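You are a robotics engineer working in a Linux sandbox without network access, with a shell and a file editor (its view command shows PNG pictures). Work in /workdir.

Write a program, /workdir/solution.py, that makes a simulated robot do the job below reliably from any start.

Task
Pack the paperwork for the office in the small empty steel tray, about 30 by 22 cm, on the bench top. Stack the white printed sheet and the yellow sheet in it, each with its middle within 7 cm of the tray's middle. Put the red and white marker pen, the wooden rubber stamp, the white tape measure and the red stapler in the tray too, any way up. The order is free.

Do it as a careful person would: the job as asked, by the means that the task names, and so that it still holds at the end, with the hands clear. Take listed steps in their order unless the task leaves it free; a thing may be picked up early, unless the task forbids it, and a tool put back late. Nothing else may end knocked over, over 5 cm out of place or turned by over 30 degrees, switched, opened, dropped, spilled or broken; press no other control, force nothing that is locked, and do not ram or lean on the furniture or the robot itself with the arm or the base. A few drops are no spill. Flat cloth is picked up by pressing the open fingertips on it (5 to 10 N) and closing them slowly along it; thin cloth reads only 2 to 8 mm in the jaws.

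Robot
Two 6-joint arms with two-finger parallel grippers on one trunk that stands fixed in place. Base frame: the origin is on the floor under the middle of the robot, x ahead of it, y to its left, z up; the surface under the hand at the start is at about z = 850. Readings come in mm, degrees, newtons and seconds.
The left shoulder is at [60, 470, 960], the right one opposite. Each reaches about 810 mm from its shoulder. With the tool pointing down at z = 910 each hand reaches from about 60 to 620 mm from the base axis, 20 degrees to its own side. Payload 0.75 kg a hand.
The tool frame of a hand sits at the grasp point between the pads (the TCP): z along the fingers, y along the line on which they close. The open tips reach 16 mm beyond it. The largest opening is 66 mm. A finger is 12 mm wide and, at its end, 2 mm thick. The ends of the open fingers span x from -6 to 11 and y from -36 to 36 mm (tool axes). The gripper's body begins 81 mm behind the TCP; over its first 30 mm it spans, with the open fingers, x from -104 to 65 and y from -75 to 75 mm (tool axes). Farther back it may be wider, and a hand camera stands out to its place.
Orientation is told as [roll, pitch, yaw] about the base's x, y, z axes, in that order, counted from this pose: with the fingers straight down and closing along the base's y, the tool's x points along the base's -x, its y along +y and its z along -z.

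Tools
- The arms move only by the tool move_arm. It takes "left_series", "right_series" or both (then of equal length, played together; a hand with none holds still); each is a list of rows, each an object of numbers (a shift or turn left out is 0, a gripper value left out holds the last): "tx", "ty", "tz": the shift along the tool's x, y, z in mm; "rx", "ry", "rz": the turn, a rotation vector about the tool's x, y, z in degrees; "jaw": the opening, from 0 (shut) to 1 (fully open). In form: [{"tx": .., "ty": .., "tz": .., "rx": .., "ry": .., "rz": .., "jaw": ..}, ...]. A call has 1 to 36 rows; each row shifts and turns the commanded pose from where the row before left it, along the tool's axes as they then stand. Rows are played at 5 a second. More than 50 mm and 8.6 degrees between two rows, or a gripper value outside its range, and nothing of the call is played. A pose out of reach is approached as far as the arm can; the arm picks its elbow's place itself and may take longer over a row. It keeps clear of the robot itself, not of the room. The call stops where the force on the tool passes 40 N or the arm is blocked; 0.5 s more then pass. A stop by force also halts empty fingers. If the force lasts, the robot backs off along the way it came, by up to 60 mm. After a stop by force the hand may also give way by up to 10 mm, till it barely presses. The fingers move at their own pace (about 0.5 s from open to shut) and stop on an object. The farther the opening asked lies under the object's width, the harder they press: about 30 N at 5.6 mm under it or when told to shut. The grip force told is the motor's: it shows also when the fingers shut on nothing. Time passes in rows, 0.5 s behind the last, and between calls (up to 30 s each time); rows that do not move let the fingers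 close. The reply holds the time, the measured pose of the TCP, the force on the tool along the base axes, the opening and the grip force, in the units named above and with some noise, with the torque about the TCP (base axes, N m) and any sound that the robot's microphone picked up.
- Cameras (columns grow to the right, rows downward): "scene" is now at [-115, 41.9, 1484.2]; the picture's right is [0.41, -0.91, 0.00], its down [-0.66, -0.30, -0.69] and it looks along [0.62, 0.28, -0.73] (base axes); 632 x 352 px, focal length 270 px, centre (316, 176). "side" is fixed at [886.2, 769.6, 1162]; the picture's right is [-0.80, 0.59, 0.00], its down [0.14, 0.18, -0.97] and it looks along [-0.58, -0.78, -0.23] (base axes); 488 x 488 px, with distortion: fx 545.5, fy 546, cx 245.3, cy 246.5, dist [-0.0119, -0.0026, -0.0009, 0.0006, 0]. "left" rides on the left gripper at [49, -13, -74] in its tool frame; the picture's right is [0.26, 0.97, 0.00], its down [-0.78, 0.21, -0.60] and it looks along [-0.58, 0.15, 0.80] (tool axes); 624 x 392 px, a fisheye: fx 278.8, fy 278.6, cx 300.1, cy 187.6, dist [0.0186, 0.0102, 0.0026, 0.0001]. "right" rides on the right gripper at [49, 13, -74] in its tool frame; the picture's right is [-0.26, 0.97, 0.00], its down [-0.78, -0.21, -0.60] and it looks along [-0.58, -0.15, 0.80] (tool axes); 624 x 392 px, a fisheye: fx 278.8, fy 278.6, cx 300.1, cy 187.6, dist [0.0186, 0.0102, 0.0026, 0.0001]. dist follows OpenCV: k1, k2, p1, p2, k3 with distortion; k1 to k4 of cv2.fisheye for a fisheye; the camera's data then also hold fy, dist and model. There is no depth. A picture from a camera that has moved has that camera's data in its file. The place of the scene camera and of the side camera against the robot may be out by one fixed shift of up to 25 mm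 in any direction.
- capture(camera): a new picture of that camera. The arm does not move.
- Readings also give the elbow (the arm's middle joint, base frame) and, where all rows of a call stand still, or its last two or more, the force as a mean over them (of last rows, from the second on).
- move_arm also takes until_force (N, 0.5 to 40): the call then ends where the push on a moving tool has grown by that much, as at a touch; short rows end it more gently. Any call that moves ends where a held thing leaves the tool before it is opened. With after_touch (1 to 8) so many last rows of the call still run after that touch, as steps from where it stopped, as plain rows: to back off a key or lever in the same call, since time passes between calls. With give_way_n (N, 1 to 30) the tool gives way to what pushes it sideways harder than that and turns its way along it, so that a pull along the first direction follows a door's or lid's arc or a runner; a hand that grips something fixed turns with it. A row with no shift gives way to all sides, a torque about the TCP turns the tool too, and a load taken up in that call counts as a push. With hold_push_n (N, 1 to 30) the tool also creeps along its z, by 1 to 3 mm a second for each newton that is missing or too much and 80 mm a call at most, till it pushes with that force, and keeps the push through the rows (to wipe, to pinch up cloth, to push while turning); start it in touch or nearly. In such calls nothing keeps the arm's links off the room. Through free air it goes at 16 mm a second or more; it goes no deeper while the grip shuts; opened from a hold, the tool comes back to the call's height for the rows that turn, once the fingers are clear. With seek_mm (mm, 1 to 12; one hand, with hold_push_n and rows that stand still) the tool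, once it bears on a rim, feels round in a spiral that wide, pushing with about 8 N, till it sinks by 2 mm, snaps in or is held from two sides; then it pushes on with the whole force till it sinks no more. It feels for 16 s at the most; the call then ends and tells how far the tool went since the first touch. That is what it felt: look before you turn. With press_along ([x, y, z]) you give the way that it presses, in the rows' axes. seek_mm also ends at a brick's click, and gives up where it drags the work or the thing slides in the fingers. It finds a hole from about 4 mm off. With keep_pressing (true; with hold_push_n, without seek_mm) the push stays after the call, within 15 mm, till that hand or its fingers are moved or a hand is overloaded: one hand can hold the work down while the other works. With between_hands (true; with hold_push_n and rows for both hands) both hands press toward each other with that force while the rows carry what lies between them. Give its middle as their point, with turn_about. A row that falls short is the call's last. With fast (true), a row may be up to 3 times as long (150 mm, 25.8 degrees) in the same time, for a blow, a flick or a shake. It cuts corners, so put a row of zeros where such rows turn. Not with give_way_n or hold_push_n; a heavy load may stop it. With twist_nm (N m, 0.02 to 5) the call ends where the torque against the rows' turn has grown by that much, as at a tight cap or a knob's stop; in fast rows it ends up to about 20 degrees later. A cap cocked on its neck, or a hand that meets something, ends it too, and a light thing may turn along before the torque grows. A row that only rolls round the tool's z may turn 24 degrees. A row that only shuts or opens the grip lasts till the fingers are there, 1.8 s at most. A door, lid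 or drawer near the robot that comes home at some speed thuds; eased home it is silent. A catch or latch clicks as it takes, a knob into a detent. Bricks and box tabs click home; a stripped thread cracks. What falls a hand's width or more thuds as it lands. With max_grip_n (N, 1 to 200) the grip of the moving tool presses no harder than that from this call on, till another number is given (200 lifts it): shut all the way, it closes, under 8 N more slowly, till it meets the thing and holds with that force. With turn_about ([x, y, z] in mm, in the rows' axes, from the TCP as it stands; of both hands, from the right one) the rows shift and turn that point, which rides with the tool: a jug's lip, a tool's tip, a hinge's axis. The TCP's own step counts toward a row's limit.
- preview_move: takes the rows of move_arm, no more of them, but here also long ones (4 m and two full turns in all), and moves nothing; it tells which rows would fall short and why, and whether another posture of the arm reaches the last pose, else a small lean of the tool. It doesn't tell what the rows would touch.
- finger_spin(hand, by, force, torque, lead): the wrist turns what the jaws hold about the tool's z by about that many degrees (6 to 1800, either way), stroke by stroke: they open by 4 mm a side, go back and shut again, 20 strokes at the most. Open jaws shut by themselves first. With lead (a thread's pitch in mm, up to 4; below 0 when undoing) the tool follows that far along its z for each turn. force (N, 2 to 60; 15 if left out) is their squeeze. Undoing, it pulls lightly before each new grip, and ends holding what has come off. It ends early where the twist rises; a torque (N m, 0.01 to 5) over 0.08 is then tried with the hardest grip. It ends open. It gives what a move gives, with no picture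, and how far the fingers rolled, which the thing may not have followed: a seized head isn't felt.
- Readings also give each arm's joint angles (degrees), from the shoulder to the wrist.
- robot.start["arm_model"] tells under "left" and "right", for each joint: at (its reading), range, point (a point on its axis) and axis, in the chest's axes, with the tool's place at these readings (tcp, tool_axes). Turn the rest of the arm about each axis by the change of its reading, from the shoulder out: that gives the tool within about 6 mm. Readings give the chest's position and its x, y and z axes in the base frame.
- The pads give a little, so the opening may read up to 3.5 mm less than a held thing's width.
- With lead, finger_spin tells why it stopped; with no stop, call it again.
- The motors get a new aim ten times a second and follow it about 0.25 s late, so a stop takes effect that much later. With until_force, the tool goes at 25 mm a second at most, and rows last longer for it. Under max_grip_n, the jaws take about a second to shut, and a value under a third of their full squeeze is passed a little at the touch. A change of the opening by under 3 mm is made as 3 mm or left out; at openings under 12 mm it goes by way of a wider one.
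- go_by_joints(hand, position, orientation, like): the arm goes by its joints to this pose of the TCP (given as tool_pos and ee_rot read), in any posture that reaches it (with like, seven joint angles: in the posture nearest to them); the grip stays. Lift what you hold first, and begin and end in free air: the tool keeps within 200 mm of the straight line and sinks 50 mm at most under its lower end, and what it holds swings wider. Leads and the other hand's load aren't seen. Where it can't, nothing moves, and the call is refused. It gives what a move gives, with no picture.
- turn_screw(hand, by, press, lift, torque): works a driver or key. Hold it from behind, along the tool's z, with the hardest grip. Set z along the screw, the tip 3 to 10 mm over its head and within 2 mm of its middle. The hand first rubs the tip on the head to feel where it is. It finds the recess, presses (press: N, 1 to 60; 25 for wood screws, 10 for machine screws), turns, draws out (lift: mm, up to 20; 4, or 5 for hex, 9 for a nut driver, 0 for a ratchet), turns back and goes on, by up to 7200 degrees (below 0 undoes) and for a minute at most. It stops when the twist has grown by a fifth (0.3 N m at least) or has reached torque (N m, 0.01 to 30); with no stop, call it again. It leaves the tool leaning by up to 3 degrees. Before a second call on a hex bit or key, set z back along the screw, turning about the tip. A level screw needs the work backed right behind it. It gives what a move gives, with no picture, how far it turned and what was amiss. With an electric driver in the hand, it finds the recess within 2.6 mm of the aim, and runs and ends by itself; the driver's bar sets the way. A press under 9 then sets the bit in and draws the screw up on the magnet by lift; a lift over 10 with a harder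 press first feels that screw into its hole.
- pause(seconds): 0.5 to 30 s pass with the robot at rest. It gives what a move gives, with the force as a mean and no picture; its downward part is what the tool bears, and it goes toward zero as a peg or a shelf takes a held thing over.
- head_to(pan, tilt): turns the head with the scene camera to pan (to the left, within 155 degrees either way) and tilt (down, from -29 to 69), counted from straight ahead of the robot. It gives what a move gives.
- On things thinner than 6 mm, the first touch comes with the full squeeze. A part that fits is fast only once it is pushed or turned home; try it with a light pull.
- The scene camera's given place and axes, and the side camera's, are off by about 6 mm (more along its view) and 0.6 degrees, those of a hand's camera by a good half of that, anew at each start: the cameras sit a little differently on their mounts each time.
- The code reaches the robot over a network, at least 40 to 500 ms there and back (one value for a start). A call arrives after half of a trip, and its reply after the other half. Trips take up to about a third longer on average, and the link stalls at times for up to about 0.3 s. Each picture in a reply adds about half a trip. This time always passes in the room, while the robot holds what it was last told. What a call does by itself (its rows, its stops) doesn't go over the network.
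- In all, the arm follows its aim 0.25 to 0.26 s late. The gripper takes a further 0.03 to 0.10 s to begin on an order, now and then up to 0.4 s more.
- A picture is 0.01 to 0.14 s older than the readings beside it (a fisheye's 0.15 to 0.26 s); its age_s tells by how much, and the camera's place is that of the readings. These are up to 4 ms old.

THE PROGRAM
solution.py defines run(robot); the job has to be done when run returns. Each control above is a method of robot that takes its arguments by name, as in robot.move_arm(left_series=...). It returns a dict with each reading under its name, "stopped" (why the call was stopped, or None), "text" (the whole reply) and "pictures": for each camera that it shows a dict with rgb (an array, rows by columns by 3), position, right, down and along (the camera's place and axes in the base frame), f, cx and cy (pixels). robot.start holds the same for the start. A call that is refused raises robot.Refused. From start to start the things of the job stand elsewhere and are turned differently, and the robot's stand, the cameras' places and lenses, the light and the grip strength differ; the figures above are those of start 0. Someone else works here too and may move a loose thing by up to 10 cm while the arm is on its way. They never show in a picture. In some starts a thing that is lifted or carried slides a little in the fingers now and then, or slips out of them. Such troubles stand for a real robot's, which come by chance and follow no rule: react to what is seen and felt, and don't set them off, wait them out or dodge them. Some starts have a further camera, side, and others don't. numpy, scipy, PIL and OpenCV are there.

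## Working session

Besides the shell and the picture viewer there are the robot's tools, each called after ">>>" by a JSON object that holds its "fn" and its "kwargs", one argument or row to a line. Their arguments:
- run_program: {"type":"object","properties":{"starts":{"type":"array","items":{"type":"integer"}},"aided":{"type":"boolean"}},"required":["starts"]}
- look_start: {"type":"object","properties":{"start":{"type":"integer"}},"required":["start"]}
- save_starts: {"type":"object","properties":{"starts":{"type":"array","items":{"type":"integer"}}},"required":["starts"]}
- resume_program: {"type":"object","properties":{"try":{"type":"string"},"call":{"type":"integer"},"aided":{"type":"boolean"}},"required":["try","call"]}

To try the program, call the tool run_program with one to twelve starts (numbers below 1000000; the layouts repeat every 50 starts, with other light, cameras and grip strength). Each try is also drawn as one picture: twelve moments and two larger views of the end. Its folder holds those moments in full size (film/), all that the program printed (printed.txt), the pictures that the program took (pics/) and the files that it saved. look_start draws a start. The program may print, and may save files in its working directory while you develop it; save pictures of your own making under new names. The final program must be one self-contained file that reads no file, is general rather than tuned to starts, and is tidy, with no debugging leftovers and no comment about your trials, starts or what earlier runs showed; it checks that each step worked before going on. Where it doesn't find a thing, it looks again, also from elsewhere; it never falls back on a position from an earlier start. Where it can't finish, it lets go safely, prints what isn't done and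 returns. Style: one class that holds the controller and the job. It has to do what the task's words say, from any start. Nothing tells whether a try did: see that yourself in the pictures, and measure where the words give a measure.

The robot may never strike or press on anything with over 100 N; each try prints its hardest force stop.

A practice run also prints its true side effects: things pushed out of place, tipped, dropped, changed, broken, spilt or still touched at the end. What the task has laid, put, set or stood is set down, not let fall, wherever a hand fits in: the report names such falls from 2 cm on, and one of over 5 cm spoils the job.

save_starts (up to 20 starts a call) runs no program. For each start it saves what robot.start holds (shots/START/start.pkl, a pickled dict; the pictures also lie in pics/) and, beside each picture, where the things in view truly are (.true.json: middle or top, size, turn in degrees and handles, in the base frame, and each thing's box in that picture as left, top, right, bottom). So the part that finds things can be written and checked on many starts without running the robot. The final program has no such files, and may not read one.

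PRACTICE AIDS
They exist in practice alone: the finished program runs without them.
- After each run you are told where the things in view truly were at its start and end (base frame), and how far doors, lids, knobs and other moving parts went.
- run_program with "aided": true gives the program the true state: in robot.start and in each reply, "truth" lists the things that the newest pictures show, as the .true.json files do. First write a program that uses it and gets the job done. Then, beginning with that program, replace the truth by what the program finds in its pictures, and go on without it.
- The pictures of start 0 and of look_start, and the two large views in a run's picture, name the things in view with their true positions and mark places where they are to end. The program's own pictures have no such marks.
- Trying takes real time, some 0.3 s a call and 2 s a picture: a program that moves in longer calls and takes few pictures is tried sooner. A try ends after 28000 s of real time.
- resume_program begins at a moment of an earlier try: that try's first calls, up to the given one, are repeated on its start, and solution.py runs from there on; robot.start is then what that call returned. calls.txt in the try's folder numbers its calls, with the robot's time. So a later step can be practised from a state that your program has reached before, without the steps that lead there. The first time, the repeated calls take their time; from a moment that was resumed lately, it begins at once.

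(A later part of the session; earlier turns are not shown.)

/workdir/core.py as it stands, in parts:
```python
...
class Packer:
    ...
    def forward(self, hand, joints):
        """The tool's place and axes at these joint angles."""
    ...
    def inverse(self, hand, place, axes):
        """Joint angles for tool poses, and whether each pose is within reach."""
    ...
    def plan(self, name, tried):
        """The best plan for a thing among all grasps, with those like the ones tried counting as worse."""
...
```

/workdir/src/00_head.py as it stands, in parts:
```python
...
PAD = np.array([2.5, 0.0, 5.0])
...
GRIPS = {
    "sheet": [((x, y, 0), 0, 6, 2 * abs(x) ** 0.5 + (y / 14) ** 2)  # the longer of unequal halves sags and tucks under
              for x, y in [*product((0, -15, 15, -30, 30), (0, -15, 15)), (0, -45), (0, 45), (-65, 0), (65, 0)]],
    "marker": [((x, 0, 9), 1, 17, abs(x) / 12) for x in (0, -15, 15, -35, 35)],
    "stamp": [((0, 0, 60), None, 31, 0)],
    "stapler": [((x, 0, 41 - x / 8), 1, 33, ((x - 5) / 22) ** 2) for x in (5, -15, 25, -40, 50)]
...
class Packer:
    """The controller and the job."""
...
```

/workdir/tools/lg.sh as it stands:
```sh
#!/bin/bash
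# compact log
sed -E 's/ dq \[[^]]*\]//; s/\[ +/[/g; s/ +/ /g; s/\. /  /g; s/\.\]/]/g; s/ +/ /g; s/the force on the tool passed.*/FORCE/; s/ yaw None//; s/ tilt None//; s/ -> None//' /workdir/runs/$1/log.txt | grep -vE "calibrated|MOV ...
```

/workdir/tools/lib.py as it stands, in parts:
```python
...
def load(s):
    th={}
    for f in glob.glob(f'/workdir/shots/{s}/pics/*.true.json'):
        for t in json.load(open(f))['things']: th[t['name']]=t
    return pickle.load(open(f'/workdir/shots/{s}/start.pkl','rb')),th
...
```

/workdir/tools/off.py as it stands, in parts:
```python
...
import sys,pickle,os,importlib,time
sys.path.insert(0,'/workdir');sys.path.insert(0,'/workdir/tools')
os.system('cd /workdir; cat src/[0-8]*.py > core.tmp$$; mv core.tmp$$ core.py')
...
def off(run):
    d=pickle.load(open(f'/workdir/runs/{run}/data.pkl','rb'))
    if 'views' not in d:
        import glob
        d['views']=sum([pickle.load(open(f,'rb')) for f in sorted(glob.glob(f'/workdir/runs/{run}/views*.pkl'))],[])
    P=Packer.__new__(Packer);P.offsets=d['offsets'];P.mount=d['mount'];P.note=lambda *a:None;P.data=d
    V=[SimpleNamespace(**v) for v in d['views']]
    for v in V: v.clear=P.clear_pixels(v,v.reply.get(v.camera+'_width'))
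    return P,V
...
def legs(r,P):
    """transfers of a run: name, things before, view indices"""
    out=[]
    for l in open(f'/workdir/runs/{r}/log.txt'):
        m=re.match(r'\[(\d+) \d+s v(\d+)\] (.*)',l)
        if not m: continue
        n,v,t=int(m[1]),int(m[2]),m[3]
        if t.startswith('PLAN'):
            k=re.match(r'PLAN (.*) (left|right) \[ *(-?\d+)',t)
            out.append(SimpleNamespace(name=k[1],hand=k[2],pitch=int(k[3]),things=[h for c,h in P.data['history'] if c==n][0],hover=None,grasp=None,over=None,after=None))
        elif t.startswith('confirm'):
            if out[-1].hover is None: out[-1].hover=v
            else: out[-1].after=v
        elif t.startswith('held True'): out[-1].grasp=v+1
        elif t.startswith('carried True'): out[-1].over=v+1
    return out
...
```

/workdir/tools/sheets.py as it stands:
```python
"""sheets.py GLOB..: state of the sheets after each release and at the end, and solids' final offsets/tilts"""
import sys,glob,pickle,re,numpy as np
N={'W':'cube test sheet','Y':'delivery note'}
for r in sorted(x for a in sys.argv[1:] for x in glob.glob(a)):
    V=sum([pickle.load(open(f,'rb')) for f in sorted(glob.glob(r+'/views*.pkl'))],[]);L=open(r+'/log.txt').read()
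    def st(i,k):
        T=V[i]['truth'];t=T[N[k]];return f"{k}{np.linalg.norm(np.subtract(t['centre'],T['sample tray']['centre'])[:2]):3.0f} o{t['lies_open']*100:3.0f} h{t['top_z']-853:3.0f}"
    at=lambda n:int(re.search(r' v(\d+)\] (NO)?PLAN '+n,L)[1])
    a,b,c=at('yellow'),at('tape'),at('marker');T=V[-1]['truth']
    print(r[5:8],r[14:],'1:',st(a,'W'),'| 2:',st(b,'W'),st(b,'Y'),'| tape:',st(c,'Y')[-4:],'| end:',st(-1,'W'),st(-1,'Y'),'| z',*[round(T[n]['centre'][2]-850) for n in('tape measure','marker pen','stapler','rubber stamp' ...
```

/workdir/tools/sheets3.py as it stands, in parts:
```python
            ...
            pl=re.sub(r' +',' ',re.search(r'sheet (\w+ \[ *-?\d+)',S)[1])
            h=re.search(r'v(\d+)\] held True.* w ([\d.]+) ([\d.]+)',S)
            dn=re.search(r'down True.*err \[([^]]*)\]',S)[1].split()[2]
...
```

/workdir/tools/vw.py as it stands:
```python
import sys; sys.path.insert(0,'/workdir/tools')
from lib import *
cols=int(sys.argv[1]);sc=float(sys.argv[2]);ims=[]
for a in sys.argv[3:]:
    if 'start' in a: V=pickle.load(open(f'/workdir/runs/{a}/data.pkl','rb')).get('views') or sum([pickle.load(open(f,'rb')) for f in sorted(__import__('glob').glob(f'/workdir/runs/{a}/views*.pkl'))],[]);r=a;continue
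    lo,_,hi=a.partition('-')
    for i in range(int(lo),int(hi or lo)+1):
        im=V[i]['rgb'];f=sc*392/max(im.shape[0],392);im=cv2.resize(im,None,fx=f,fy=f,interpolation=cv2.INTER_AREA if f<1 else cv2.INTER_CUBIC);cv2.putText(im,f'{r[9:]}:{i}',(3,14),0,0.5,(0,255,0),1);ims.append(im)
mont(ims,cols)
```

>>> {"fn": "run_program", "kwargs": {
  "starts": [130,110,80,116,126,127],
  "aided": true
}}

```text
start 130: the program ran to its end; ended at 459 s after 216 calls; force stops 2, the hardest at 40 N; side effects: none; picture: runs/038_start130/film.png
truly, at the start (base frame, mm): cube test sheet middle [410.0, -90.0, 850.0], its own corners [[493.0, 8.0, 850.0], [345.0, 21.0, 850.0], [327.0, -188.0, 850.0], [475.0, -201.0, 850.0]], 100% lying open; sample tray middle [440.0, 150.0, 872.0], turned 0.0 degrees; delivery note middle [410.0, 390.0, 850.0], its own corners [[471.0, 503.0, 850.0], [324.0, 485.0, 850.0], [349.0, 277.0, 850.0], [496.0, 295.0, 850.0]], 100% lying open; marker pen middle [616.0, -259.0, 859.0], turned -95.0 degrees; rubber stamp middle [336.0, -343.0, 889.0], turned -113.0 degrees; stapler middle [659.0, -45.0, 866.0], turned 168.0 degrees; tape measure middle [753.0, 235.0, 883.0], turned -139.0 degrees; stapler arm middle [658.0, -45.0, 891.0], turned to -0.0 degrees (shut 0.0, open 9.0); rebound hammer plunger middle [700.0, 268.0, 875.0], slid to -0.0 (shut 0.0, open 60.0); mould oil pot middle [730.0, 130.0, 872.0], turned -90.0 degrees
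truly, at the end (base frame, mm): cube test sheet middle [431.0, 140.0, 855.0], its own corners [[540.0, 74.0, 854.0], [528.0, 221.0, 854.0], [327.0, 210.0, 854.0], [331.0, 62.0, 854.0]], 100% lying open; sample tray middle [440.0, 150.0, 872.0], turned 0.0 degrees; delivery note middle [438.0, 149.0, 860.0], its own corners [[543.0, 99.0, 854.0], [507.0, 242.0, 857.0], [334.0, 202.0, 855.0], [366.0, 57.0, 855.0]], 87% lying open; marker pen middle [325.0, 147.0, 862.0], turned -89.0 degrees; rubber stamp middle [388.0, 159.0, 872.0], turned -83.0 degrees; stapler middle [459.0, 104.0, 873.0], turned -179.0 degrees; tape measure middle [515.0, 177.0, 888.0], turned -105.0 degrees; probe thermometer middle [340.0, -670.0, 860.0], turned -90.0 degrees; cover meter middle [450.0, -731.0, 893.0], turned -90.0 degrees; mould of fresh concrete middle [640.0, -550.0, 906.0], turned -90.0 degrees; duster middle [415.0, 815.0, 863.0], its own corners [[476.0, 887.0, 852.0], [487.0, 812.0, 856.0], [332.0, 773.0, 851.0], [366.0, 868.0, 851.0]], 36% lying open; mould of fresh concrete middle [640.0, -720.0, 906.0], turned -90.0 degrees; rebound hammer middle [700.0, 420.0, 877.0], turned -90.0 degrees; bench scale tare button middle [744.0, -410.0, 914.0], slid to -0.0 (shut 0.0, open 2.0); concrete cube middle [400.0, -900.0, 900.0], turned -90.0 degrees
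truly, parts that move: stapler arm turns from 0 (shut) to 9 (open) degrees: -0 at the start, -0 to -0 on the way, -0 at the end; rebound hammer plunger slides from 0 (shut) to 60 (open) mm: -0 at the start, -0 to -0 on the way, -0 at the end; bench scale tare button slides from 0 (shut) to 2 (open) mm: -0 at the start, -0 to -0 on the way, -0 at the end; ultrasonic pulse tester sliding probe slides from 0 (shut) to 46 (open) mm: 0 at the start, 0 to 0 on the way, 0 at the end; ultrasonic pulse tester power switch turns from 0 (shut) to 60 (open) degrees: 0 at the start, 0 to 0 on the way, 0 at the end; ultrasonic pulse tester pulse button slides from 0 (shut) to 4 (open) mm: -0 at the start, -0 to -0 on the way, -0 at the end; cube height gauge jaw slides from 0 (shut) to 80 (open) mm: 0.3 at the start, 0.3 to 0.3 on the way, 0.3 at the end; tag printer print button slides from 0 (shut) to 4 (open) mm: -0 at the start, -0 to -0 on the way, -0 at the end
Everything is in the tray.

start 110: the program ran to its end; ended at 361 s after 186 calls; force stops 0; side effects: none; picture: runs/038_start110/film.png
truly, at the start (base frame, mm): cube test sheet middle [410.0, -90.0, 850.0], its own corners [[493.0, 8.0, 850.0], [345.0, 21.0, 850.0], [327.0, -188.0, 850.0], [475.0, -201.0, 850.0]], 100% lying open; sample tray middle [440.0, 150.0, 872.0], turned 0.0 degrees; delivery note middle [410.0, 390.0, 850.0], its own corners [[471.0, 503.0, 850.0], [324.0, 485.0, 850.0], [349.0, 277.0, 850.0], [496.0, 295.0, 850.0]], 100% lying open; marker pen middle [442.0, -278.0, 859.0], turned 3.0 degrees; rubber stamp middle [443.0, -330.0, 889.0], turned -177.0 degrees; stapler middle [665.0, -115.0, 866.0], turned 170.0 degrees; tape measure middle [629.0, 357.0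, 883.0], turned -68.0 degrees; stapler arm middle [664.0, -115.0, 891.0], turned to -0.0 degrees (shut 0.0, open 9.0)
truly, at the end (base frame, mm): cube test sheet middle [435.0, 130.0, 856.0], its own corners [[540.0, 67.0, 861.0], [527.0, 214.0, 854.0], [323.0, 187.0, 854.0], [349.0, 43.0, 854.0]], 97% lying open; sample tray middle [440.0, 150.0, 872.0], turned 0.0 degrees; delivery note middle [438.0, 154.0, 857.0], its own corners [[544.0, 92.0, 859.0], [528.0, 239.0, 854.0], [326.0, 209.0, 855.0], [355.0, 64.0, 855.0]], 97% lying open; marker pen middle [345.0, 129.0, 864.0], turned 94.0 degrees; rubber stamp middle [322.0, 91.0, 893.0], turned -85.0 degrees; stapler middle [416.0, 142.0, 874.0], turned -86.0 degrees; tape measure middle [515.0, 175.0, 888.0], turned -91.0 degrees; probe thermometer middle [340.0, -670.0, 860.0], turned -90.0 degrees; cover meter middle [450.0, -731.0, 893.0], turned -90.0 degrees; mould of fresh concrete middle [640.0, -550.0, 906.0], turned -90.0 degrees; duster middle [415.0, 815.0, 863.0], its own corners [[476.0, 887.0, 852.0], [487.0, 812.0, 856.0], [332.0, 773.0, 851.0], [366.0, 868.0, 851.0]], 36% lying open; mould of fresh concrete middle [640.0, -720.0, 906.0], turned -90.0 degrees; rebound hammer middle [700.0, 420.0, 877.0], turned -90.0 degrees; stapler arm middle [411.0, 141.0, 898.0], turned to -0.0 degrees (shut 0.0, open 9.0); bench scale tare button middle [744.0, -410.0, 914.0], slid to -0.0 (shut 0.0, open 2.0); concrete cube middle [400.0, -900.0, 900.0], turned -90.0 degrees
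truly, parts that move: stapler arm turns from 0 (shut) to 9 (open) degrees: -0 at the start, -0 to -0 on the way, -0 at the end; bench scale tare button slides from 0 (shut) to 2 (open) mm: -0 at the start, -0 to -0 on the way, -0 at the end; rebound hammer plunger slides from 0 (shut) to 60 (open) mm: -0 at the start, -0 to -0 on the way, -0 at the end; ultrasonic pulse tester sliding probe slides from 0 (shut) to 46 (open) mm: 0 at the start, 0 to 0 on the way, 0 at the end; ultrasonic pulse tester power switch turns from 0 (shut) to 60 (open) degrees: 0 at the start, 0 to 0 on the way, 0 at the end; ultrasonic pulse tester pulse button slides from 0 (shut) to 4 (open) mm: -0 at the start, -0 to -0 on the way, -0 at the end; cube height gauge jaw slides from 0 (shut) to 80 (open) mm: 0.3 at the start, 0.3 to 0.3 on the way, 0.3 at the end; tag printer print button slides from 0 (shut) to 4 (open) mm: -0 at the start, -0 to -0 on the way, -0 at the end
Everything is in the tray.

start 80: the program ran to its end; ended at 663 s after 282 calls; force stops 4, the hardest at 40 N; side effects: tape measure was dropped, not set down; tape measure was let fall 7 cm into its place; picture: runs/038_start80/film.png
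truly, at the start (base frame, mm): cube test sheet middle [410.0, -90.0, 850.0], its own corners [[493.0, 8.0, 850.0], [345.0, 21.0, 850.0], [327.0, -188.0, 850.0], [475.0, -201.0, 850.0]], 100% lying open; sample tray middle [440.0, 150.0, 872.0], turned 0.0 degrees; delivery note middle [410.0, 390.0, 850.0], its own corners [[471.0, 503.0, 850.0], [324.0, 485.0, 850.0], [349.0, 277.0, 850.0], [496.0, 295.0, 850.0]], 100% lying open; marker pen middle [616.0, -259.0, 859.0], turned -95.0 degrees; rubber stamp middle [336.0, -343.0, 889.0], turned -113.0 degrees; stapler middle [659.0, -45.0, 866.0], turned 168.0 degrees; tape measure middle [753.0, 235.0, 883.0], turned -139.0 degrees; rebound hammer plunger middle [700.0, 267.0, 875.0], slid to -0.0 (shut 0.0, open 60.0); mould oil pot middle [730.0, 130.0, 872.0], turned -90.0 degrees; stapler arm middle [658.0, -45.0, 891.0], turned to -0.0 degrees (shut 0.0, open 9.0); rebound hammer middle [700.0, 420.0, 877.0], turned -90.0 degrees
truly, at the end (base frame, mm): cube test sheet middle [452.0, 126.0, 858.0], its own corners [[553.0, 50.0, 873.0], [559.0, 197.0, 854.0], [349.0, 202.0, 854.0], [348.0, 54.0, 859.0]], 100% lying open; sample tray middle [440.0, 150.0, 872.0], turned 0.0 degrees; delivery note middle [446.0, 139.0, 860.0], its own corners [[539.0, 63.0, 874.0], [545.0, 210.0, 854.0], [351.0, 211.0, 877.0], [350.0, 67.0, 858.0]], 92% lying open; marker pen middle [329.0, 137.0, 862.0], turned -81.0 degrees; rubber stamp middle [384.0, 125.0, 894.0], turned -72.0 degrees; stapler middle [483.0, 182.0, 871.0], turned -147.0 degrees; tape measure middle [755.0, 192.0, 866.0], turned -122.0 degrees; probe thermometer middle [340.0, -670.0, 860.0], turned -90.0 degrees; cover meter middle [450.0, -731.0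, 893.0], turned -90.0 degrees; mould of fresh concrete middle [640.0, -550.0, 906.0], turned -90.0 degrees; duster middle [415.0, 815.0, 863.0], its own corners [[477.0, 887.0, 852.0], [487.0, 812.0, 856.0], [332.0, 773.0, 851.0], [366.0, 868.0, 851.0]], 36% lying open; mould of fresh concrete middle [640.0, -720.0, 906.0], turned -90.0 degrees; stapler arm middle [482.0, 182.0, 897.0], turned to -0.0 degrees (shut 0.0, open 9.0); rebound hammer middle [700.0, 420.0, 877.0], turned -90.0 degrees; bench scale tare button middle [744.0, -410.0, 914.0], slid to -0.0 (shut 0.0, open 2.0); concrete cube middle [400.0, -900.0, 900.0], turned -90.0 degrees
truly, parts that move: rebound hammer plunger slides from 0 (shut) to 60 (open) mm: -0 at the start, -0 to -0 on the way, -0 at the end; stapler arm turns from 0 (shut) to 9 (open) degrees: -0 at the start, -0 to -0 on the way, -0 at the end; bench scale tare button slides from 0 (shut) to 2 (open) mm: -0 at the start, -0 to -0 on the way, -0 at the end; ultrasonic pulse tester sliding probe slides from 0 (shut) to 46 (open) mm: 0 at the start, 0 to 0 on the way, 0 at the end; ultrasonic pulse tester power switch turns from 0 (shut) to 60 (open) degrees: 0 at the start, 0 to 0 on the way, 0 at the end; ultrasonic pulse tester pulse button slides from 0 (shut) to 4 (open) mm: -0 at the start, -0 to -0 on the way, -0 at the end; cube height gauge jaw slides from 0 (shut) to 80 (open) mm: 0.3 at the start, 0.3 to 0.3 on the way, 0.3 at the end; tag printer print button slides from 0 (shut) to 4 (open) mm: -0 at the start, -0 to -0 on the way, -0 at the end
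Not in the tray: tape measure

start 116: the program ran to its end; ended at 413 s after 197 calls; force stops 0; side effects: none; picture: runs/038_start116/film.png
truly, at the start (base frame, mm): cube test sheet middle [410.0, -90.0, 850.0], its own corners [[493.0, 8.0, 850.0], [345.0, 21.0, 850.0], [327.0, -188.0, 850.0], [475.0, -201.0, 850.0]], 100% lying open; sample tray middle [440.0, 150.0, 872.0], turned 0.0 degrees; delivery note middle [410.0, 390.0, 850.0], its own corners [[471.0, 503.0, 850.0], [324.0, 485.0, 850.0], [349.0, 277.0, 850.0], [496.0, 295.0, 850.0]], 100% lying open; marker pen middle [514.0, -328.0, 859.0], turned 21.0 degrees; rubber stamp middle [405.0, -275.0, 889.0], turned 61.0 degrees; stapler middle [604.0, -5.0, 866.0], turned 172.0 degrees; tape measure middle [617.0, 379.0, 883.0], turned -139.0 degrees; stapler arm middle [603.0, -5.0, 891.0], turned to -0.0 degrees (shut 0.0, open 9.0)
truly, at the end (base frame, mm): cube test sheet middle [447.0, 139.0, 855.0], its own corners [[544.0, 55.0, 854.0], [556.0, 203.0, 854.0], [352.0, 224.0, 854.0], [335.0, 77.0, 854.0]], 100% lying open; sample tray middle [440.0, 150.0, 872.0], turned 0.0 degrees; delivery note middle [437.0, 154.0, 861.0], its own corners [[531.0, 79.0, 854.0], [531.0, 227.0, 855.0], [345.0, 230.0, 881.0], [336.0, 87.0, 855.0]], 91% lying open; marker pen middle [333.0, 183.0, 862.0], turned -87.0 degrees; rubber stamp middle [307.0, 89.0, 894.0], turned 115.0 degrees; stapler middle [460.0, 104.0, 872.0], turned 178.0 degrees; tape measure middle [511.0, 176.0, 888.0], turned -166.0 degrees; probe thermometer middle [340.0, -670.0, 860.0], turned -90.0 degrees; cover meter middle [450.0, -731.0, 893.0], turned -90.0 degrees; mould of fresh concrete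 middle [640.0, -550.0, 906.0], turned -90.0 degrees; duster middle [415.0, 815.0, 863.0], its own corners [[477.0, 887.0, 852.0], [487.0, 812.0, 856.0], [332.0, 773.0, 851.0], [366.0, 868.0, 851.0]], 36% lying open; mould of fresh concrete middle [640.0, -720.0, 906.0], turned -90.0 degrees; rebound hammer middle [700.0, 420.0, 877.0], turned -90.0 degrees; concrete cube middle [400.0, -900.0, 900.0], turned -90.0 degrees; bench scale tare button middle [744.0, -410.0, 914.0], slid to -0.0 (shut 0.0, open 2.0)
truly, parts that move: stapler arm turns from 0 (shut) to 9 (open) degrees: -0 at the start, -0 to -0 on the way, -0 at the end; bench scale tare button slides from 0 (shut) to 2 (open) mm: -0 at the start, -0 to -0 on the way, -0 at the end; rebound hammer plunger slides from 0 (shut) to 60 (open) mm: -0 at the start, -0 to -0 on the way, -0 at the end; ultrasonic pulse tester sliding probe slides from 0 (shut) to 46 (open) mm: 0 at the start, 0 to 0 on the way, 0 at the end; ultrasonic pulse tester power switch turns from 0 (shut) to 60 (open) degrees: 0 at the start, 0 to 0 on the way, 0 at the end; ultrasonic pulse tester pulse button slides from 0 (shut) to 4 (open) mm: -0 at the start, -0 to -0 on the way, -0 at the end; cube height gauge jaw slides from 0 (shut) to 80 (open) mm: 0.3 at the start, 0.3 to 0.3 on the way, 0.3 at the end; tag printer print button slides from 0 (shut) to 4 (open) mm: -0 at the start, -0 to -0 on the way, -0 at the end
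Everything is in the tray.

start 126: the program ran to its end; ended at 370 s after 187 calls; force stops 0; side effects: none; picture: runs/038_start126/film.png
truly, at the start (base frame, mm): cube test sheet middle [360.0, -90.0, 850.0], its own corners [[443.0, 8.0, 850.0], [295.0, 21.0, 850.0], [277.0, -188.0, 850.0], [425.0, -201.0, 850.0]], 100% lying open; sample tray middle [390.0, 150.0, 872.0], turned 0.0 degrees; delivery note middle [360.0, 390.0, 850.0], its own corners [[421.0, 503.0, 850.0], [274.0, 485.0, 850.0], [299.0, 277.0, 850.0], [446.0, 295.0, 850.0]], 100% lying open; marker pen middle [550.0, -316.0, 859.0], turned -141.0 degrees; rubber stamp middle [385.0, -279.0, 889.0], turned 31.0 degrees; stapler middle [636.0, -49.0, 866.0], turned -137.0 degrees; tape measure middle [522.0, 332.0, 883.0], turned 90.0 degrees; stapler arm middle [635.0, -50.0, 891.0], turned to -0.0 degrees (shut 0.0, open 9.0)
truly, at the end (base frame, mm): cube test sheet middle [388.0, 168.0, 860.0], its own corners [[497.0, 112.0, 854.0], [471.0, 257.0, 854.0], [289.0, 227.0, 890.0], [301.0, 81.0, 877.0]], 94% lying open; sample tray middle [390.0, 150.0, 872.0], turned 0.0 degrees; delivery note middle [394.0, 154.0, 862.0], its own corners [[473.0, 79.0, 854.0], [485.0, 226.0, 855.0], [297.0, 218.0, 885.0], [314.0, 72.0, 872.0]], 86% lying open; marker pen middle [288.0, 137.0, 863.0], turned -75.0 degrees; rubber stamp middle [488.0, 94.0, 894.0], turned 67.0 degrees; stapler middle [390.0, 172.0, 876.0], turned -105.0 degrees; tape measure middle [461.0, 193.0, 888.0], turned 74.0 degrees; probe thermometer middle [290.0, -670.0, 860.0], turned -90.0 degrees; mould of fresh concrete middle [590.0, -550.0, 906.0], turned -90.0 degrees; cover meter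 middle [400.0, -731.0, 893.0], turned -90.0 degrees; mould of fresh concrete middle [590.0, -720.0, 906.0], turned -90.0 degrees; rebound hammer middle [650.0, 420.0, 877.0], turned -90.0 degrees; duster middle [365.0, 815.0, 863.0], its own corners [[427.0, 887.0, 852.0], [437.0, 812.0, 856.0], [282.0, 773.0, 851.0], [316.0, 868.0, 851.0]], 36% lying open; stapler arm middle [389.0, 170.0, 901.0], turned to -0.0 degrees (shut 0.0, open 9.0); concrete cube middle [350.0, -900.0, 900.0], turned -90.0 degrees; rebound hammer plunger middle [650.0, 267.0, 875.0], slid to -0.0 (shut 0.0, open 60.0)
truly, parts that move: stapler arm turns from 0 (shut) to 9 (open) degrees: -0 at the start, -0 to -0 on the way, -0 at the end; rebound hammer plunger slides from 0 (shut) to 60 (open) mm: -0 at the start, -0 to -0 on the way, -0 at the end; ultrasonic pulse tester sliding probe slides from 0 (shut) to 46 (open) mm: 0 at the start, 0 to 0 on the way, 0 at the end; ultrasonic pulse tester pulse button slides from 0 (shut) to 4 (open) mm: -0 at the start, -0 to -0 on the way, -0 at the end; bench scale tare button slides from 0 (shut) to 2 (open) mm: -0 at the start, -0 to -0 on the way, -0 at the end; ultrasonic pulse tester power switch turns from 0 (shut) to 60 (open) degrees: 0 at the start, 0 to 0 on the way, 0 at the end; cube height gauge jaw slides from 0 (shut) to 80 (open) mm: 0.3 at the start, 0.3 to 0.3 on the way, 0.3 at the end; tag printer lid turns from 0 (shut) to 85 (open) degrees: -0 at the start, -0 to -0 on the way, -0 at the end
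Everything is in the tray.

start 127: the program ran to its end; ended at 352 s after 186 calls; force stops 2, the hardest at 40 N; side effects: none; picture: runs/038_start127/film.png
truly, at the start (base frame, mm): cube test sheet middle [410.0, -140.0, 850.0], its own corners [[493.0, -42.0, 850.0], [345.0, -29.0, 850.0], [327.0, -238.0, 850.0], [475.0, -251.0, 850.0]], 100% lying open; sample tray middle [440.0, 100.0, 872.0], turned 0.0 degrees; delivery note middle [410.0, 340.0, 850.0], its own corners [[471.0, 453.0, 850.0], [324.0, 435.0, 850.0], [349.0, 227.0, 850.0], [496.0, 245.0, 850.0]], 100% lying open; marker pen middle [502.0, -331.0, 859.0], turned -145.0 degrees; rubber stamp middle [381.0, -413.0, 889.0], turned -61.0 degrees; stapler middle [646.0, -159.0, 866.0], turned -157.0 degrees; tape measure middle [608.0, 270.0, 883.0], turned -111.0 degrees; stapler arm middle [645.0, -160.0, 891.0], turned to -0.0 degrees (shut 0.0, open 9.0)
truly, at the end (base frame, mm): cube test sheet middle [447.0, 85.0, 858.0], its own corners [[368.0, 173.0, 864.0], [347.0, 27.0, 854.0], [521.0, -7.0, 863.0], [551.0, 138.0, 854.0]], 89% lying open; sample tray middle [440.0, 100.0, 872.0], turned 0.0 degrees; delivery note middle [456.0, 106.0, 862.0], its own corners [[550.0, 40.0, 854.0], [533.0, 187.0, 854.0], [369.0, 176.0, 865.0], [372.0, 29.0, 855.0]], 84% lying open; marker pen middle [346.0, 90.0, 862.0], turned -89.0 degrees; rubber stamp middle [540.0, 44.0, 893.0], turned -39.0 degrees; stapler middle [412.0, 92.0, 872.0], turned -105.0 degrees; tape measure middle [509.0, 123.0, 888.0], turned -138.0 degrees; probe thermometer middle [340.0, -720.0, 860.0], turned -90.0 degrees; duster middle [415.0, 765.0, 863.0], its own corners [[476.0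, 837.0, 852.0], [487.0, 762.0, 856.0], [332.0, 723.0, 851.0], [366.0, 818.0, 851.0]], 36% lying open; mould of fresh concrete middle [640.0, -600.0, 906.0], turned -90.0 degrees; cover meter middle [450.0, -781.0, 893.0], turned -90.0 degrees; mould of fresh concrete middle [640.0, -770.0, 906.0], turned -90.0 degrees; bench scale tare button middle [744.0, -460.0, 914.0], slid to -0.0 (shut 0.0, open 2.0); rebound hammer middle [700.0, 370.0, 877.0], turned -90.0 degrees
truly, parts that move: stapler arm turns from 0 (shut) to 9 (open) degrees: -0 at the start, -0 to -0 on the way, -0 at the end; bench scale tare button slides from 0 (shut) to 2 (open) mm: -0 at the start, -0 to -0 on the way, -0 at the end; rebound hammer plunger slides from 0 (shut) to 60 (open) mm: -0 at the start, -0 to -0 on the way, -0 at the end; ultrasonic pulse tester sliding probe slides from 0 (shut) to 46 (open) mm: 0 at the start, 0 to 0 on the way, 0 at the end; reference stone chest basalt drawer slides from 0 (shut) to 270 (open) mm: 0 at the start, 0 to 0 on the way, 0 at the end; ultrasonic pulse tester power switch turns from 0 (shut) to 60 (open) degrees: 0 at the start, 0 to 0 on the way, 0 at the end; ultrasonic pulse tester pulse button slides from 0 (shut) to 4 (open) mm: -0 at the start, -0 to -0 on the way, -0 at the end; cube height gauge jaw slides from 0 (shut) to 80 (open) mm: 0.3 at the start, 0.3 to 0.3 on the way, 0.3 at the end
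Everything is in the tray.
```

```bash
cd /workdir; python3 tools/sheets.py 'runs/038*' | cut -c1-170; python3 tools/sheets4.py 'runs/038*' | head -7; tools/lg.sh 038_start80 170 | sed -n '/PLAN tape/,/PLAN marker/p' | head -50;  tools/lg.sh 038_start80 170 | tail -6; wc -l exp/dry4.txt; grep NONE exp/dry4.txt | cut -c5- | head -50
```

```text
038 110 1: W 20 o 92 h 22 | 2: W 22 o 93 h 22 Y  4 o 91 h 28 | tape: h 28 | end: W 21 o 97 h 23 Y  4 o 97 h 23 | z 38 14 24 43
038 116 1: W 20 o 98 h 26 | 2: W 21 o 97 h 27 Y  2 o 90 h 34 | tape: h 36 | end: W 13 o100 h 14 Y  5 o 91 h 45 | z 38 12 22 44
038 126 1: W 12 o 88 h 37 | 2: W 14 o 90 h 34 Y  6 o 88 h 48 | tape: h 58 | end: W 18 o 94 h 37 Y  6 o 86 h 32 | z 38 13 26 44
038 127 1: W 16 o 90 h 31 | 2: W 20 o 89 h 32 Y 18 o 89 h 45 | tape: h 49 | end: W 17 o 89 h 28 Y 17 o 84 h 42 | z 38 12 22 43
038 130 1: W 10 o 97 h 18 | 2: W  9 o 97 h 17 Y  2 o 90 h 32 | tape: h 31 | end: W 13 o100 h 17 Y  2 o 87 h 46 | z 38 12 23 22
038 80 1: W 17 o 96 h 25 | 2: W 17 o 97 h 21 Y  1 o 90 h 32 | tape: h 32 | end: W 27 o100 h 23 Y 13 o 92 h 36 | z 16 12 21 44
038_start126 white left [35 off 1 0 87 30 159 86 78
038_start110 white left [-45 off 4 0 86 62 102 114 91
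038_start116 yellow left [0 off 2 5 63 64 95 95 88
038_start130 yellow left [0 off 3 8 63 66 92 101 85
038_start126 yellow left [0 off 2 2 70 64 98 94 86
038_start127 white right [30 off 0 2 104 66 136 138 115
038_start110 yellow left [0 off 6 10 69 68 104 103 96
[109 261s v38] PLAN tape measure left [-60 -16 -20] 13.07 True [510 175] 396 3s
[113 273s v39] confirm tape measure True [756 230] yaw 225 att 0 score 0.44 | truth d [3 -5] z 883.0 yaw -139.0 tilt 1 shift [0 0] [0 0]
[115 278s v39] down True left at [753.8 229.9 911.4] err [0.9 0.3 2.9] [0.1 -0.4 0.5] F [-3.4, 1.4, 4.1] w 65.9 0.2
[118 281s v40] held True left at [753.9 230.2 908.8] err [1 0.6 0.3] [0.3 -0.3 0.5] F [-24.9, 14.7, 3.2] w 32.3 26.3
 !! call 119 move_arm {'stopped': 'stopped in row 6 (left hand): FORCE
 !! call 120 move_arm {'stopped': 'stopped in row 4 (left hand): FORCE
[122 290s v40] hauled left at [726.1 213 908.6] err [1.3 -3.1 0.1] [0.3 -0.7 -0.6] F [27.7, -16.3, -6.1] w 32.2 26.4
 !! call 123 move_arm {'stopped': 'stopped in row 5 (left hand): FORCE
 >> call 124 MOVED mould oil pot [730.0, 130.0, 872.0] -> [725.0, 112.0, 872.0] yaw -90.0 -> -98.0 tilt 0
 !! call 124 move_arm {'stopped': 'stopped in row 8 (left hand): the held thing left the tool; the commanded pose is now the measured one'}
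[124 295s v40] lifted False left at [712.6 240.8 1011.3] err [0 0 0] [0 0 0] F [-10.7, 6.5, -2.3] w 0.0 21.1
[124 295s v40] delivered False left at [712.6 240.8 1011.3] err [0 0 0] [0 0 0] F [-10.7, 6.5, -2.3] w 0.0 21.1
[133 317s v43] spot tape measure True [756 187] yaw 58 att 90 score 0.62 | truth d [1 -5] z 866.0 yaw -122.0 tilt 90
[133 317s v43] NOPLAN tape measure
[133 317s v43] PLAN marker right [35 0 0] 1.36 True [342 134] 380 3s
[280 627s v91] NOPLAN tape measure
 >> call 210 MOVED cube test sheet [453.0, 127.0, 865.0] -> [452.0, 126.0, 858.0]
[211 502s v61] down True right at [383.4 119.7 922.8] err [-0.2 1.1 4.2] [0.1 -0 -0 ] F [19.2, 28.6, 0.4] w 29.5 28.6
[215 508s v62] confirm stamp True [385 130] yaw 108 att 0 score 0.66 | truth d [1 5] z 894.0 yaw -72.0 tilt 1 shift [1.5 10.5] [2 10]
[280 627s v91] spot tray True [440 148] yaw 360 att 0 score 0.52 | truth d [0 -2] z 872.0 yaw 0.0 tilt 0
[280 627s v91] spot tape measure True [759 187] yaw 59 att 90 score 0.63 | truth d [4 -5] z 866.0 yaw -122.0 tilt 90
[280 627s v91] NOPLAN tape measure
672 exp/dry4.txt
```

```bash
cd /workdir && python3 tools/vw.py 2 1 038_start80 39 40 41 43; tail -3 exp/dry4.txt; cut -d' ' -f1 exp/dry4.txt | sort -u | wc -l; awk '{for(i=1;i<=NF;i++) if($i ~ /^c[0-9]/){c=substr($i,2)+0; if(c>11) print}}' exp/dry4.txt | cut -c10- | sed -E 's/ +/ /g' | sort -k2,2 | head -90
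```

```text
029_start67 stamp [ 403. -364.] 147 right [0 0 0] w31 c0.0 True
029_start67 stamp [ 402. -387.] 162 right [5 0 0] w31 c0.0 True
029_start67 stamp [ 408. -364.] 143 right [0 0 0] w31 c0.0 True
38
80 marker [ 664. -218.] 273 right [-40 0 -20] w17 c16.2 True
110 stapler [658. -43.] 155 right [-40 24 20] w33 c12.3 True
110 stapler [749. -90.] 159 right [-60 24 20] w33 c19.4 False
51 stapler [657. -50.] 283 left [-60 8 20] w33 c14.4 True
54 stapler [656. -77.] 136 right [-35 32 10] w33 c13.5 True
54 stapler [670. -90.] 107 right [-35 -32 -10] w33 c13.7 True
59 stapler [697. -50.] 329 right [-55 32 20] w33 c28.7 True
62 tape measure [732. 267.] 254 left [-20 32 20] w34 c22.3 True
73 white sheet [ 396. -121.] 99 left [30 0 0] w6 c20.3 True
```

View /workdir/view/m.png

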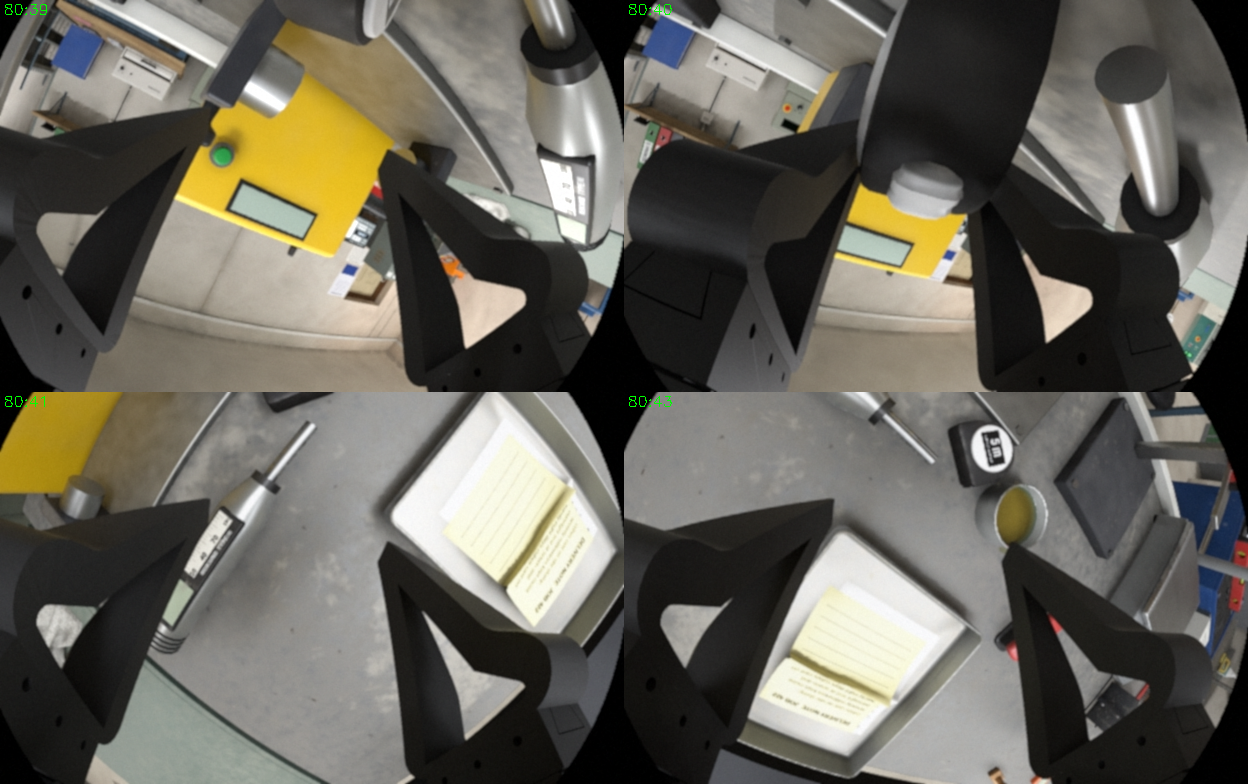

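```bash
cd /workdir && cat > tools/tapes.py <<'E'
import sys,re,glob;sys.path.insert(0,'/workdir/tools')
from off import *
A=[]
P=Packer.__new__(Packer)
for r in sorted(x for a in sys.argv[1:] for x in glob.glob(a)):
    d=pickle.load(open(r+'/data.pkl','rb'));V=sum([pickle.load(open(f,'rb')) for f in sorted(glob.glob(r+'/views*.pkl'))[:2]],[]);L=open(r+'/log.txt').read()
    try:
        S=L[L.index('PLAN tape'):];h=re.search(r'v(\d+)\] held True.* w ([\d.]+) ([\d.]+)',S);i=int(h[1])
        pl=re.sub(' +',' ',re.findall(r'PLAN tape measure (\w+ \[[^]]*\] [\d.]+)',S[:h.start()])[-1]);o=[]
        for v in V[i:i+2]:
            p,ax=P.forward(v['camera'],v['joints']+d['offsets'][v['camera']][:6]);t=v['truth']['tape measure']
            o.append((np.array(t['centre'])-p)@ax-PAD)
        A.append((np.hypot(o[0][0],o[0][2]),f"{r[5:8]} {r[14:]} {pl} w{h[2]} g{h[3]} held {o[0].round().astype(int)} over tray {o[1].round().astype(int)} w{V[i+1]['reply'][V[i+1]['camera']+'_width']}"))
    except Exception as e: print(r,e)
A.sort(reverse=True)
for a in A[:22]+A[22::8]: print(round(a[0]),re.sub(' +',' ',a[1]))
E
python3 tools/tapes.py 'runs/02[5-9]*' 'runs/03[3-8]*'
cat > /tmp/g.py <<'E'
import sys; sys.path.insert(0,'tools')
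from off import *
G=list(core.GRIPS['tape measure'])
for r in sys.argv[1:]:
  d=pickle.load(open(f'runs/{r}/data.pkl','rb'));w=d['world']
  P=Packer.__new__(Packer);P.offsets=d['offsets'];P.things,P.front,P.ground=dict(d['history'][2][1]),w['front'],w['ground']
  for g in G[:4]+[((0,0,36),1,34,0),((9,0,42),1,34,0),((-9,0,42),1,34,0)]:
    core.GRIPS['tape measure']=[g];p=P.plan('tape measure',[])
    print(r,g,p and (p.lean,round(p.cost,1),P.inverse(p.hand,p.place,p.axes)[0].round()))
E
python3 /tmp/g.py 036_start80 033_start62
```

```text
29 027 55 left [-60 -8 -20] 10.74 w34.6 g32.8 held [26 7 12] over tray [25 4 18] w32.2
27 028 56 left [10 0 0] 2.63 w31.5 g32.3 held [20 5 18] over tray [23 2 17] w31.5
23 027 54 left [-20 0 0] 5.27 w31.9 g20.6 held [ 8 4 22] over tray [ 9 4 20] w31.9
21 036 85 left [15 0 0] 1.51 w31.7 g20.6 held [ 5 -1 21] over tray [ 23 -14 172] w65.9
21 036 86 left [-35 -8 0] 7.0 w33.1 g31.9 held [14 -4 16] over tray [16 -2 16] w33.1
21 026 35 left [15 0 0] 1.52 w31.7 g24.4 held [ 4 -1 21] over tray [ 2 -3 22] w31.7
21 034 72 left [ 35 -16 20] 9.45 w35.1 g29.2 held [-13 4 17] over tray [-13 1 18] w33.3
21 035 78 left [-40 0 0] 5.13 w31.6 g25.0 held [15 -2 14] over tray [16 -2 13] w31.6
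20 038 130 left [-60 -16 -20] 12.93 w32.2 g31.8 held [18 8 9] over tray [21 3 10] w31.6
19 029 61 left [35 0 0] 4.07 w31.5 g32.0 held [ 6 4 18] over tray [ 7 3 20] w31.5
19 036 80 left [-60 -16 -20] 14.87 w33.2 g28.4 held [16 8 10] over tray [17 4 10] w31.8
18 025 28 left [-40 0 0] 4.69 w31.6 g26.0 held [13 -1 13] over tray [15 -2 12] w31.6
18 038 80 left [-60 -16 -20] 13.07 w32.3 g26.3 held [17 6 6] over tray [ 66 -27 240] w65.9
18 033 69 left [15 0 0] 2.32 w31.6 g32.3 held [-2 -6 18] over tray [-4 -5 16] w31.6
17 026 36 left [-35 -16 0] 6.68 w32.4 g31.9 held [13 -3 12] over tray [12 -3 12] w32.2
16 038 110 left [15 0 0] 0.48 w31.6 g29.5 held [-10 1 13] over tray [-9 2 18] w31.6
16 037 130 left [-60 -16 -20] 13.57 w31.9 g32.0 held [15 6 6] over tray [17 2 8] w31.6
16 035 80 left [-60 -16 -20] 13.12 w32.1 g26.6 held [15 6 7] over tray [17 1 8] w31.6
16 025 30 left [-60 -16 -20] 12.74 w33.1 g17.9 held [14 8 7] over tray [16 2 11] w31.5
15 035 81 left [10 0 0] 0.89 w31.6 g21.3 held [-10 -12 12] over tray [-10 -7 12] w31.6
15 033 62 left [-20 8 0] 4.62 w32.7 g28.3 held [ 6 2 14] over tray [ 6 1 15] w32.7
15 025 31 left [10 0 0] 0.89 w31.7 g25.5 held [-13 -12 8] over tray [-12 -6 9] w31.7
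14 033 71 left [-20 16 0] 7.48 w32.5 g32.7 held [ 2 -2 14] over tray [ 3 -3 15] w32.5
13 026 37 left [0 0 0] 0.01 w31.7 g23.2 held [ 7 1 10] over tray [ 7 1 10] w31.7
11 037 82 left [0 0 0] 0.0 w31.4 g31.8 held [-3 -1 10] over tray [-3 -1 11] w31.4
10 028 53 left [0 0 0] 0.0 w31.4 g32.5 held [ 2 -6 10] over tray [ 0 -6 8] w31.4
9 035 82 left [0 0 0] 0.0 w31.4 g32.0 held [-2 -1 8] over tray [-3 -1 9] w31.4
7 035 79 left [0 0 0] 0.0 w31.6 g27.9 held [-1 0 7] over tray [-1 -1 10] w31.6
036_start80 ((0, 0, 42), 1, 34, 0) (array([-55, -16, -20]), np.float64(17.5), array([ 27.,  64.,  31., -47.,  45.,  79.]))
036_start80 ((0, 0, 53), 1, 34, 1) (array([-60, -16, -20]), np.float64(14.8), array([ 28.,  63.,  35., -56.,  44.,  88.]))
036_start80 ((-16, 0, 48), 1, 34, 2) (array([-60, -24, -20]), np.float64(22.4), array([ 26.,  62.,  39., -58.,  36.,  97.]))
036_start80 ((16, 0, 48), 1, 34, 2) (array([-55, -16, -20]), np.float64(15.5), array([ 29.,  61.,  36., -49.,  45.,  83.]))
036_start80 ((0, 0, 36), 1, 34, 0) (array([-45, -24, -20]), np.float64(44.2), array([ 24.,  62.,  34., -28.,  41.,  70.]))
036_start80 ((9, 0, 42), 1, 34, 0) (array([-55, -16, -20]), np.float64(15.9), array([ 28.,  63.,  34., -48.,  45.,  82.]))
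036_start80 ((-9, 0, 42), 1, 34, 0) (array([-60, -16, -20]), np.float64(22.5), array([ 27.,  65.,  32., -55.,  43.,  87.]))
033_start62 ((0, 0, 42), 1, 34, 0) (array([-20,   8,   0]), np.float64(4.8), array([ 16.,  52.,  40.,  18.,  75., -78.]))
033_start62 ((0, 0, 53), 1, 34, 1) (array([-35,   0,  10]), np.float64(4.6), array([ 11.,  51.,  44.,  34.,  73., -75.]))
033_start62 ((-16, 0, 48), 1, 34, 2) (array([-20,   8,   0]), np.float64(5.4), array([ 15.,  51.,  42.,  18.,  75., -80.]))
033_start62 ((16, 0, 48), 1, 34, 2) (array([-30,   8,   0]), np.float64(6.3), array([ 14.,  52.,  43.,  28.,  72., -83.]))
033_start62 ((0, 0, 36), 1, 34, 0) (array([-20,   8,   0]), np.float64(6.3), array([ 16.,  53.,  41.,  18.,  74., -78.]))
033_start62 ((9, 0, 42), 1, 34, 0) (array([25, -8,  0]), np.float64(5.3), array([15., 52., 43., 23., 73., 99.]))
033_start62 ((-9, 0, 42), 1, 34, 0) (array([-20,   8,   0]), np.float64(4.5), array([ 15.,  52.,  41.,  18.,  75., -79.]))
```

```bash
cd /workdir && tools/lg.sh 036_start85 150 | sed -n '/PLAN tape/,/PLAN marker/p' | head -30; grep -l "left the tool" runs/0[23]*/log.txt | while read f; do echo $f $(grep -A1 "left the tool" $f | grep -c -E "lifted False|delivered False"); done | grep -v " 0$"; python3 - <<'E'
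import pickle,numpy as np
np.set_printoptions(precision=1,suppress=True,linewidth=200)
d=pickle.load(open('/workdir/runs/038_start80/data.pkl','rb'))
for m in d['moves']:
    if 117<=m[0]<=125: print(m[0],m[2],'cmd',m[3],'q',m[5],'F',m[6],m[10][0],m[11][:0])
print([m[11] for m in d['moves'] if m[0]==124][0][:900])
E
```

```text
[102 217s v34] PLAN tape measure left [15 0 0] 1.51 True [458 184] -13 2s
[106 228s v35] confirm tape measure True [606 238] yaw 103 att 0 score 0.61 | truth d [-2 8] z 883.0 yaw 102.0 tilt 1 shift [-1.5 0 ] [0 0]
[108 232s v35] down True left at [603.6 242.2 906.2] err [-0.8 0.6 -2 ] [0.1 -0 -0.3] F [33.4, -11.5, 1.4] w 65.9 0.0
[111 235s v36] held True left at [603.6 242.9 906.1] err [-0.7 1.4 -2 ] [-0 -0.1 0.1] F [21.6, -6.6, 0.6] w 31.7 20.6
 !! call 112 move_arm {'stopped': 'stopped in row 6 (left hand): the held thing left the tool; the commanded pose is now the measured one'}
[112 237s v36] lifted False left at [584.5 249.2 970.3] err [0 0 0] [0 0 0] F [-17.3, 5.9, -6.5] w 0.0 15.7
[112 237s v36] delivered False left at [584.5 249.2 970.3] err [0 0 0] [0 0 0] F [-17.3, 5.9, -6.5] w 0.0 15.7
[123 258s v39] spot tape measure True [597 241] yaw 107 att 0 score 0.65 | truth d [-2 8] z 883.0 yaw 104.0 tilt 1
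[123 258s v39] PLAN tape measure left [-10 0 0] 1.23 True [458 184] -16 3s
[127 272s v40] confirm tape measure True [596 240] yaw 103 att 0 score 0.65 | truth d [-4 6] z 883.0 yaw 104.0 tilt 1 shift [-1.5 -1.5] [-2 0]
[129 275s v40] down True left at [596.5 238.1 899.5] err [0.9 0.2 1.2] [0 -0.2 -0.1] F [33.4, -11.2, 1.3] w 65.9 0.0
[131 279s v40] held True left at [593.8 238.7 900.1] err [-1.8 0.8 1.7] [0 -0.1 -0.3] F [-9.8, 4.5, -2.5] w 31.7 20.4
[132 281s v40] lifted True left at [571.1 249.4 984.7] err [0 0 0] [0 0 0] F [-0.1, 0.6, -12.2] w 31.7 20.0
[136 288s v41] down True left at [457.6 180.1 905.6] err [0 -2.6 4.3] [-0.6 -0.5 -0 ] F [7.7, -5.2, 12.3] w 31.7 20.3
[140 293s v42] confirm tape measure True [458 180] yaw 93 att 0 score 0.57 | truth d [-2 5] z 888.0 yaw 92.0 tilt 1 shift [0 -4.5] [0 -4]
[140 293s v42] PLAN marker right [30 0 0] 2.79 True [290 155] 9 2s
runs/027_start57/log.txt 1
runs/029_start67/log.txt 1
runs/036_start85/log.txt 1
runs/038_start80/log.txt 2
117 1 cmd [ 26.8  66.   26.2 -50.7  50.   86.6] q [ 26.6  67.3  25.5 -50.   50.7  85.7] F [-24.9, 14.7, 3.2] [757.4 252.5 900.7] 
119 12 cmd [ 22.6  44.6  40.7 -40.2  46.5  70.7] q [ 25.6  61.1  35.6 -48.9  47.4  84.1] F [-27.4, 14.7, -0.2] [750.2 261.6 905.7] 
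120 12 cmd [ 22.6  44.6  39.6 -40.2  46.8  70.7] q [ 25.6  60.4  36.9 -49.1  47.2  84. ] F [-27.7, 15.7, -1.2] [748.4 263.4 905.5] 
121 4 cmd [ 26.8  66.   26.2 -50.7  50.4  86.6] q [ 26.7  66.5  25.4 -50.2  50.5  85.8] F [-17.3, 10.6, 1.3] [758.7 251.3 912.3] 
122 10 cmd [ 29.3  56.3  43.7 -57.5  47.3  97.4] q [ 29.2  58.4  43.5 -57.9  47.   97.6] F [27.7, -16.3, -6.1] [729.2 237.7 900.9] 
123 12 cmd [ 26.9  41.3  45.8 -48.3  52.8  82.7] q [ 29.1  55.9  46.8 -56.2  47.6  95.7] F [-20.9, 11.2, -0.3] [720.5 242.6 903.5] 
124 12 cmd [ 26.9  41.3  45.8 -48.3  52.8  82.7] q [ 27.6  45.5  48.5 -51.5  50.1  87.4] F [-10.7, 6.5, -2.3] [ 714.6  262.9 1002.5] 
125 9 cmd [ 27.6  45.5  48.5 -51.7  50.2  87.5] q [ 27.6  45.5  48.2 -51.4  50.2  87.2] F [3.5, -1.9, 0.4] [ 714.9  262.5 1003.9] 
t: 294.8
left_tool_pos: [714.6, 262.9, 1002.5]
left_ee_rot: [-30.6, -52.8, 53.8]
left_contact_force: [-10.7, 6.5, -2.3]
left_wrist_torque: [-0.14, -0.21, -0.32]
left_width: 0.0
left_grip_force: 21.1
left_joint angles: [27.6, 45.5, 0.0, 48.5, -51.5, 50.1, 87.4]
left_elbow: [286.9, 350.9, 1127.9]
right_tool_pos: [355.7, -506.1, 1091.4]
right_ee_rot: [3.3, -0.5, -7.6]
right_contact_force: [1.7, 1.3, 2.4]
right_wrist_torque: [-0.08, 0.3, -0.01]
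right_width: 65.9
right_grip_force: 0.0
right_joint angles: [-9.2, -11.7, 0.0, 96.9, 3.4, 94.4, -1.4]
right_elbow: [56.8, -470.1, 1266.1]
left joints allow a turn about the tool's z of: [260.0, -80.0]
chest position: [-0.2, 0.1, 959.9]
chest axes: [[1.0, 0.0, 0.0], [0.0, 1.0, 0.0], [0.0, 0.0, 1.0]]
head pan, tilt: [2.9, 48.1]
stops so far: 3, the hardest at 40 N
stopped in row 8 (left hand): the held thing left the tool; the commanded pose is now the 
```

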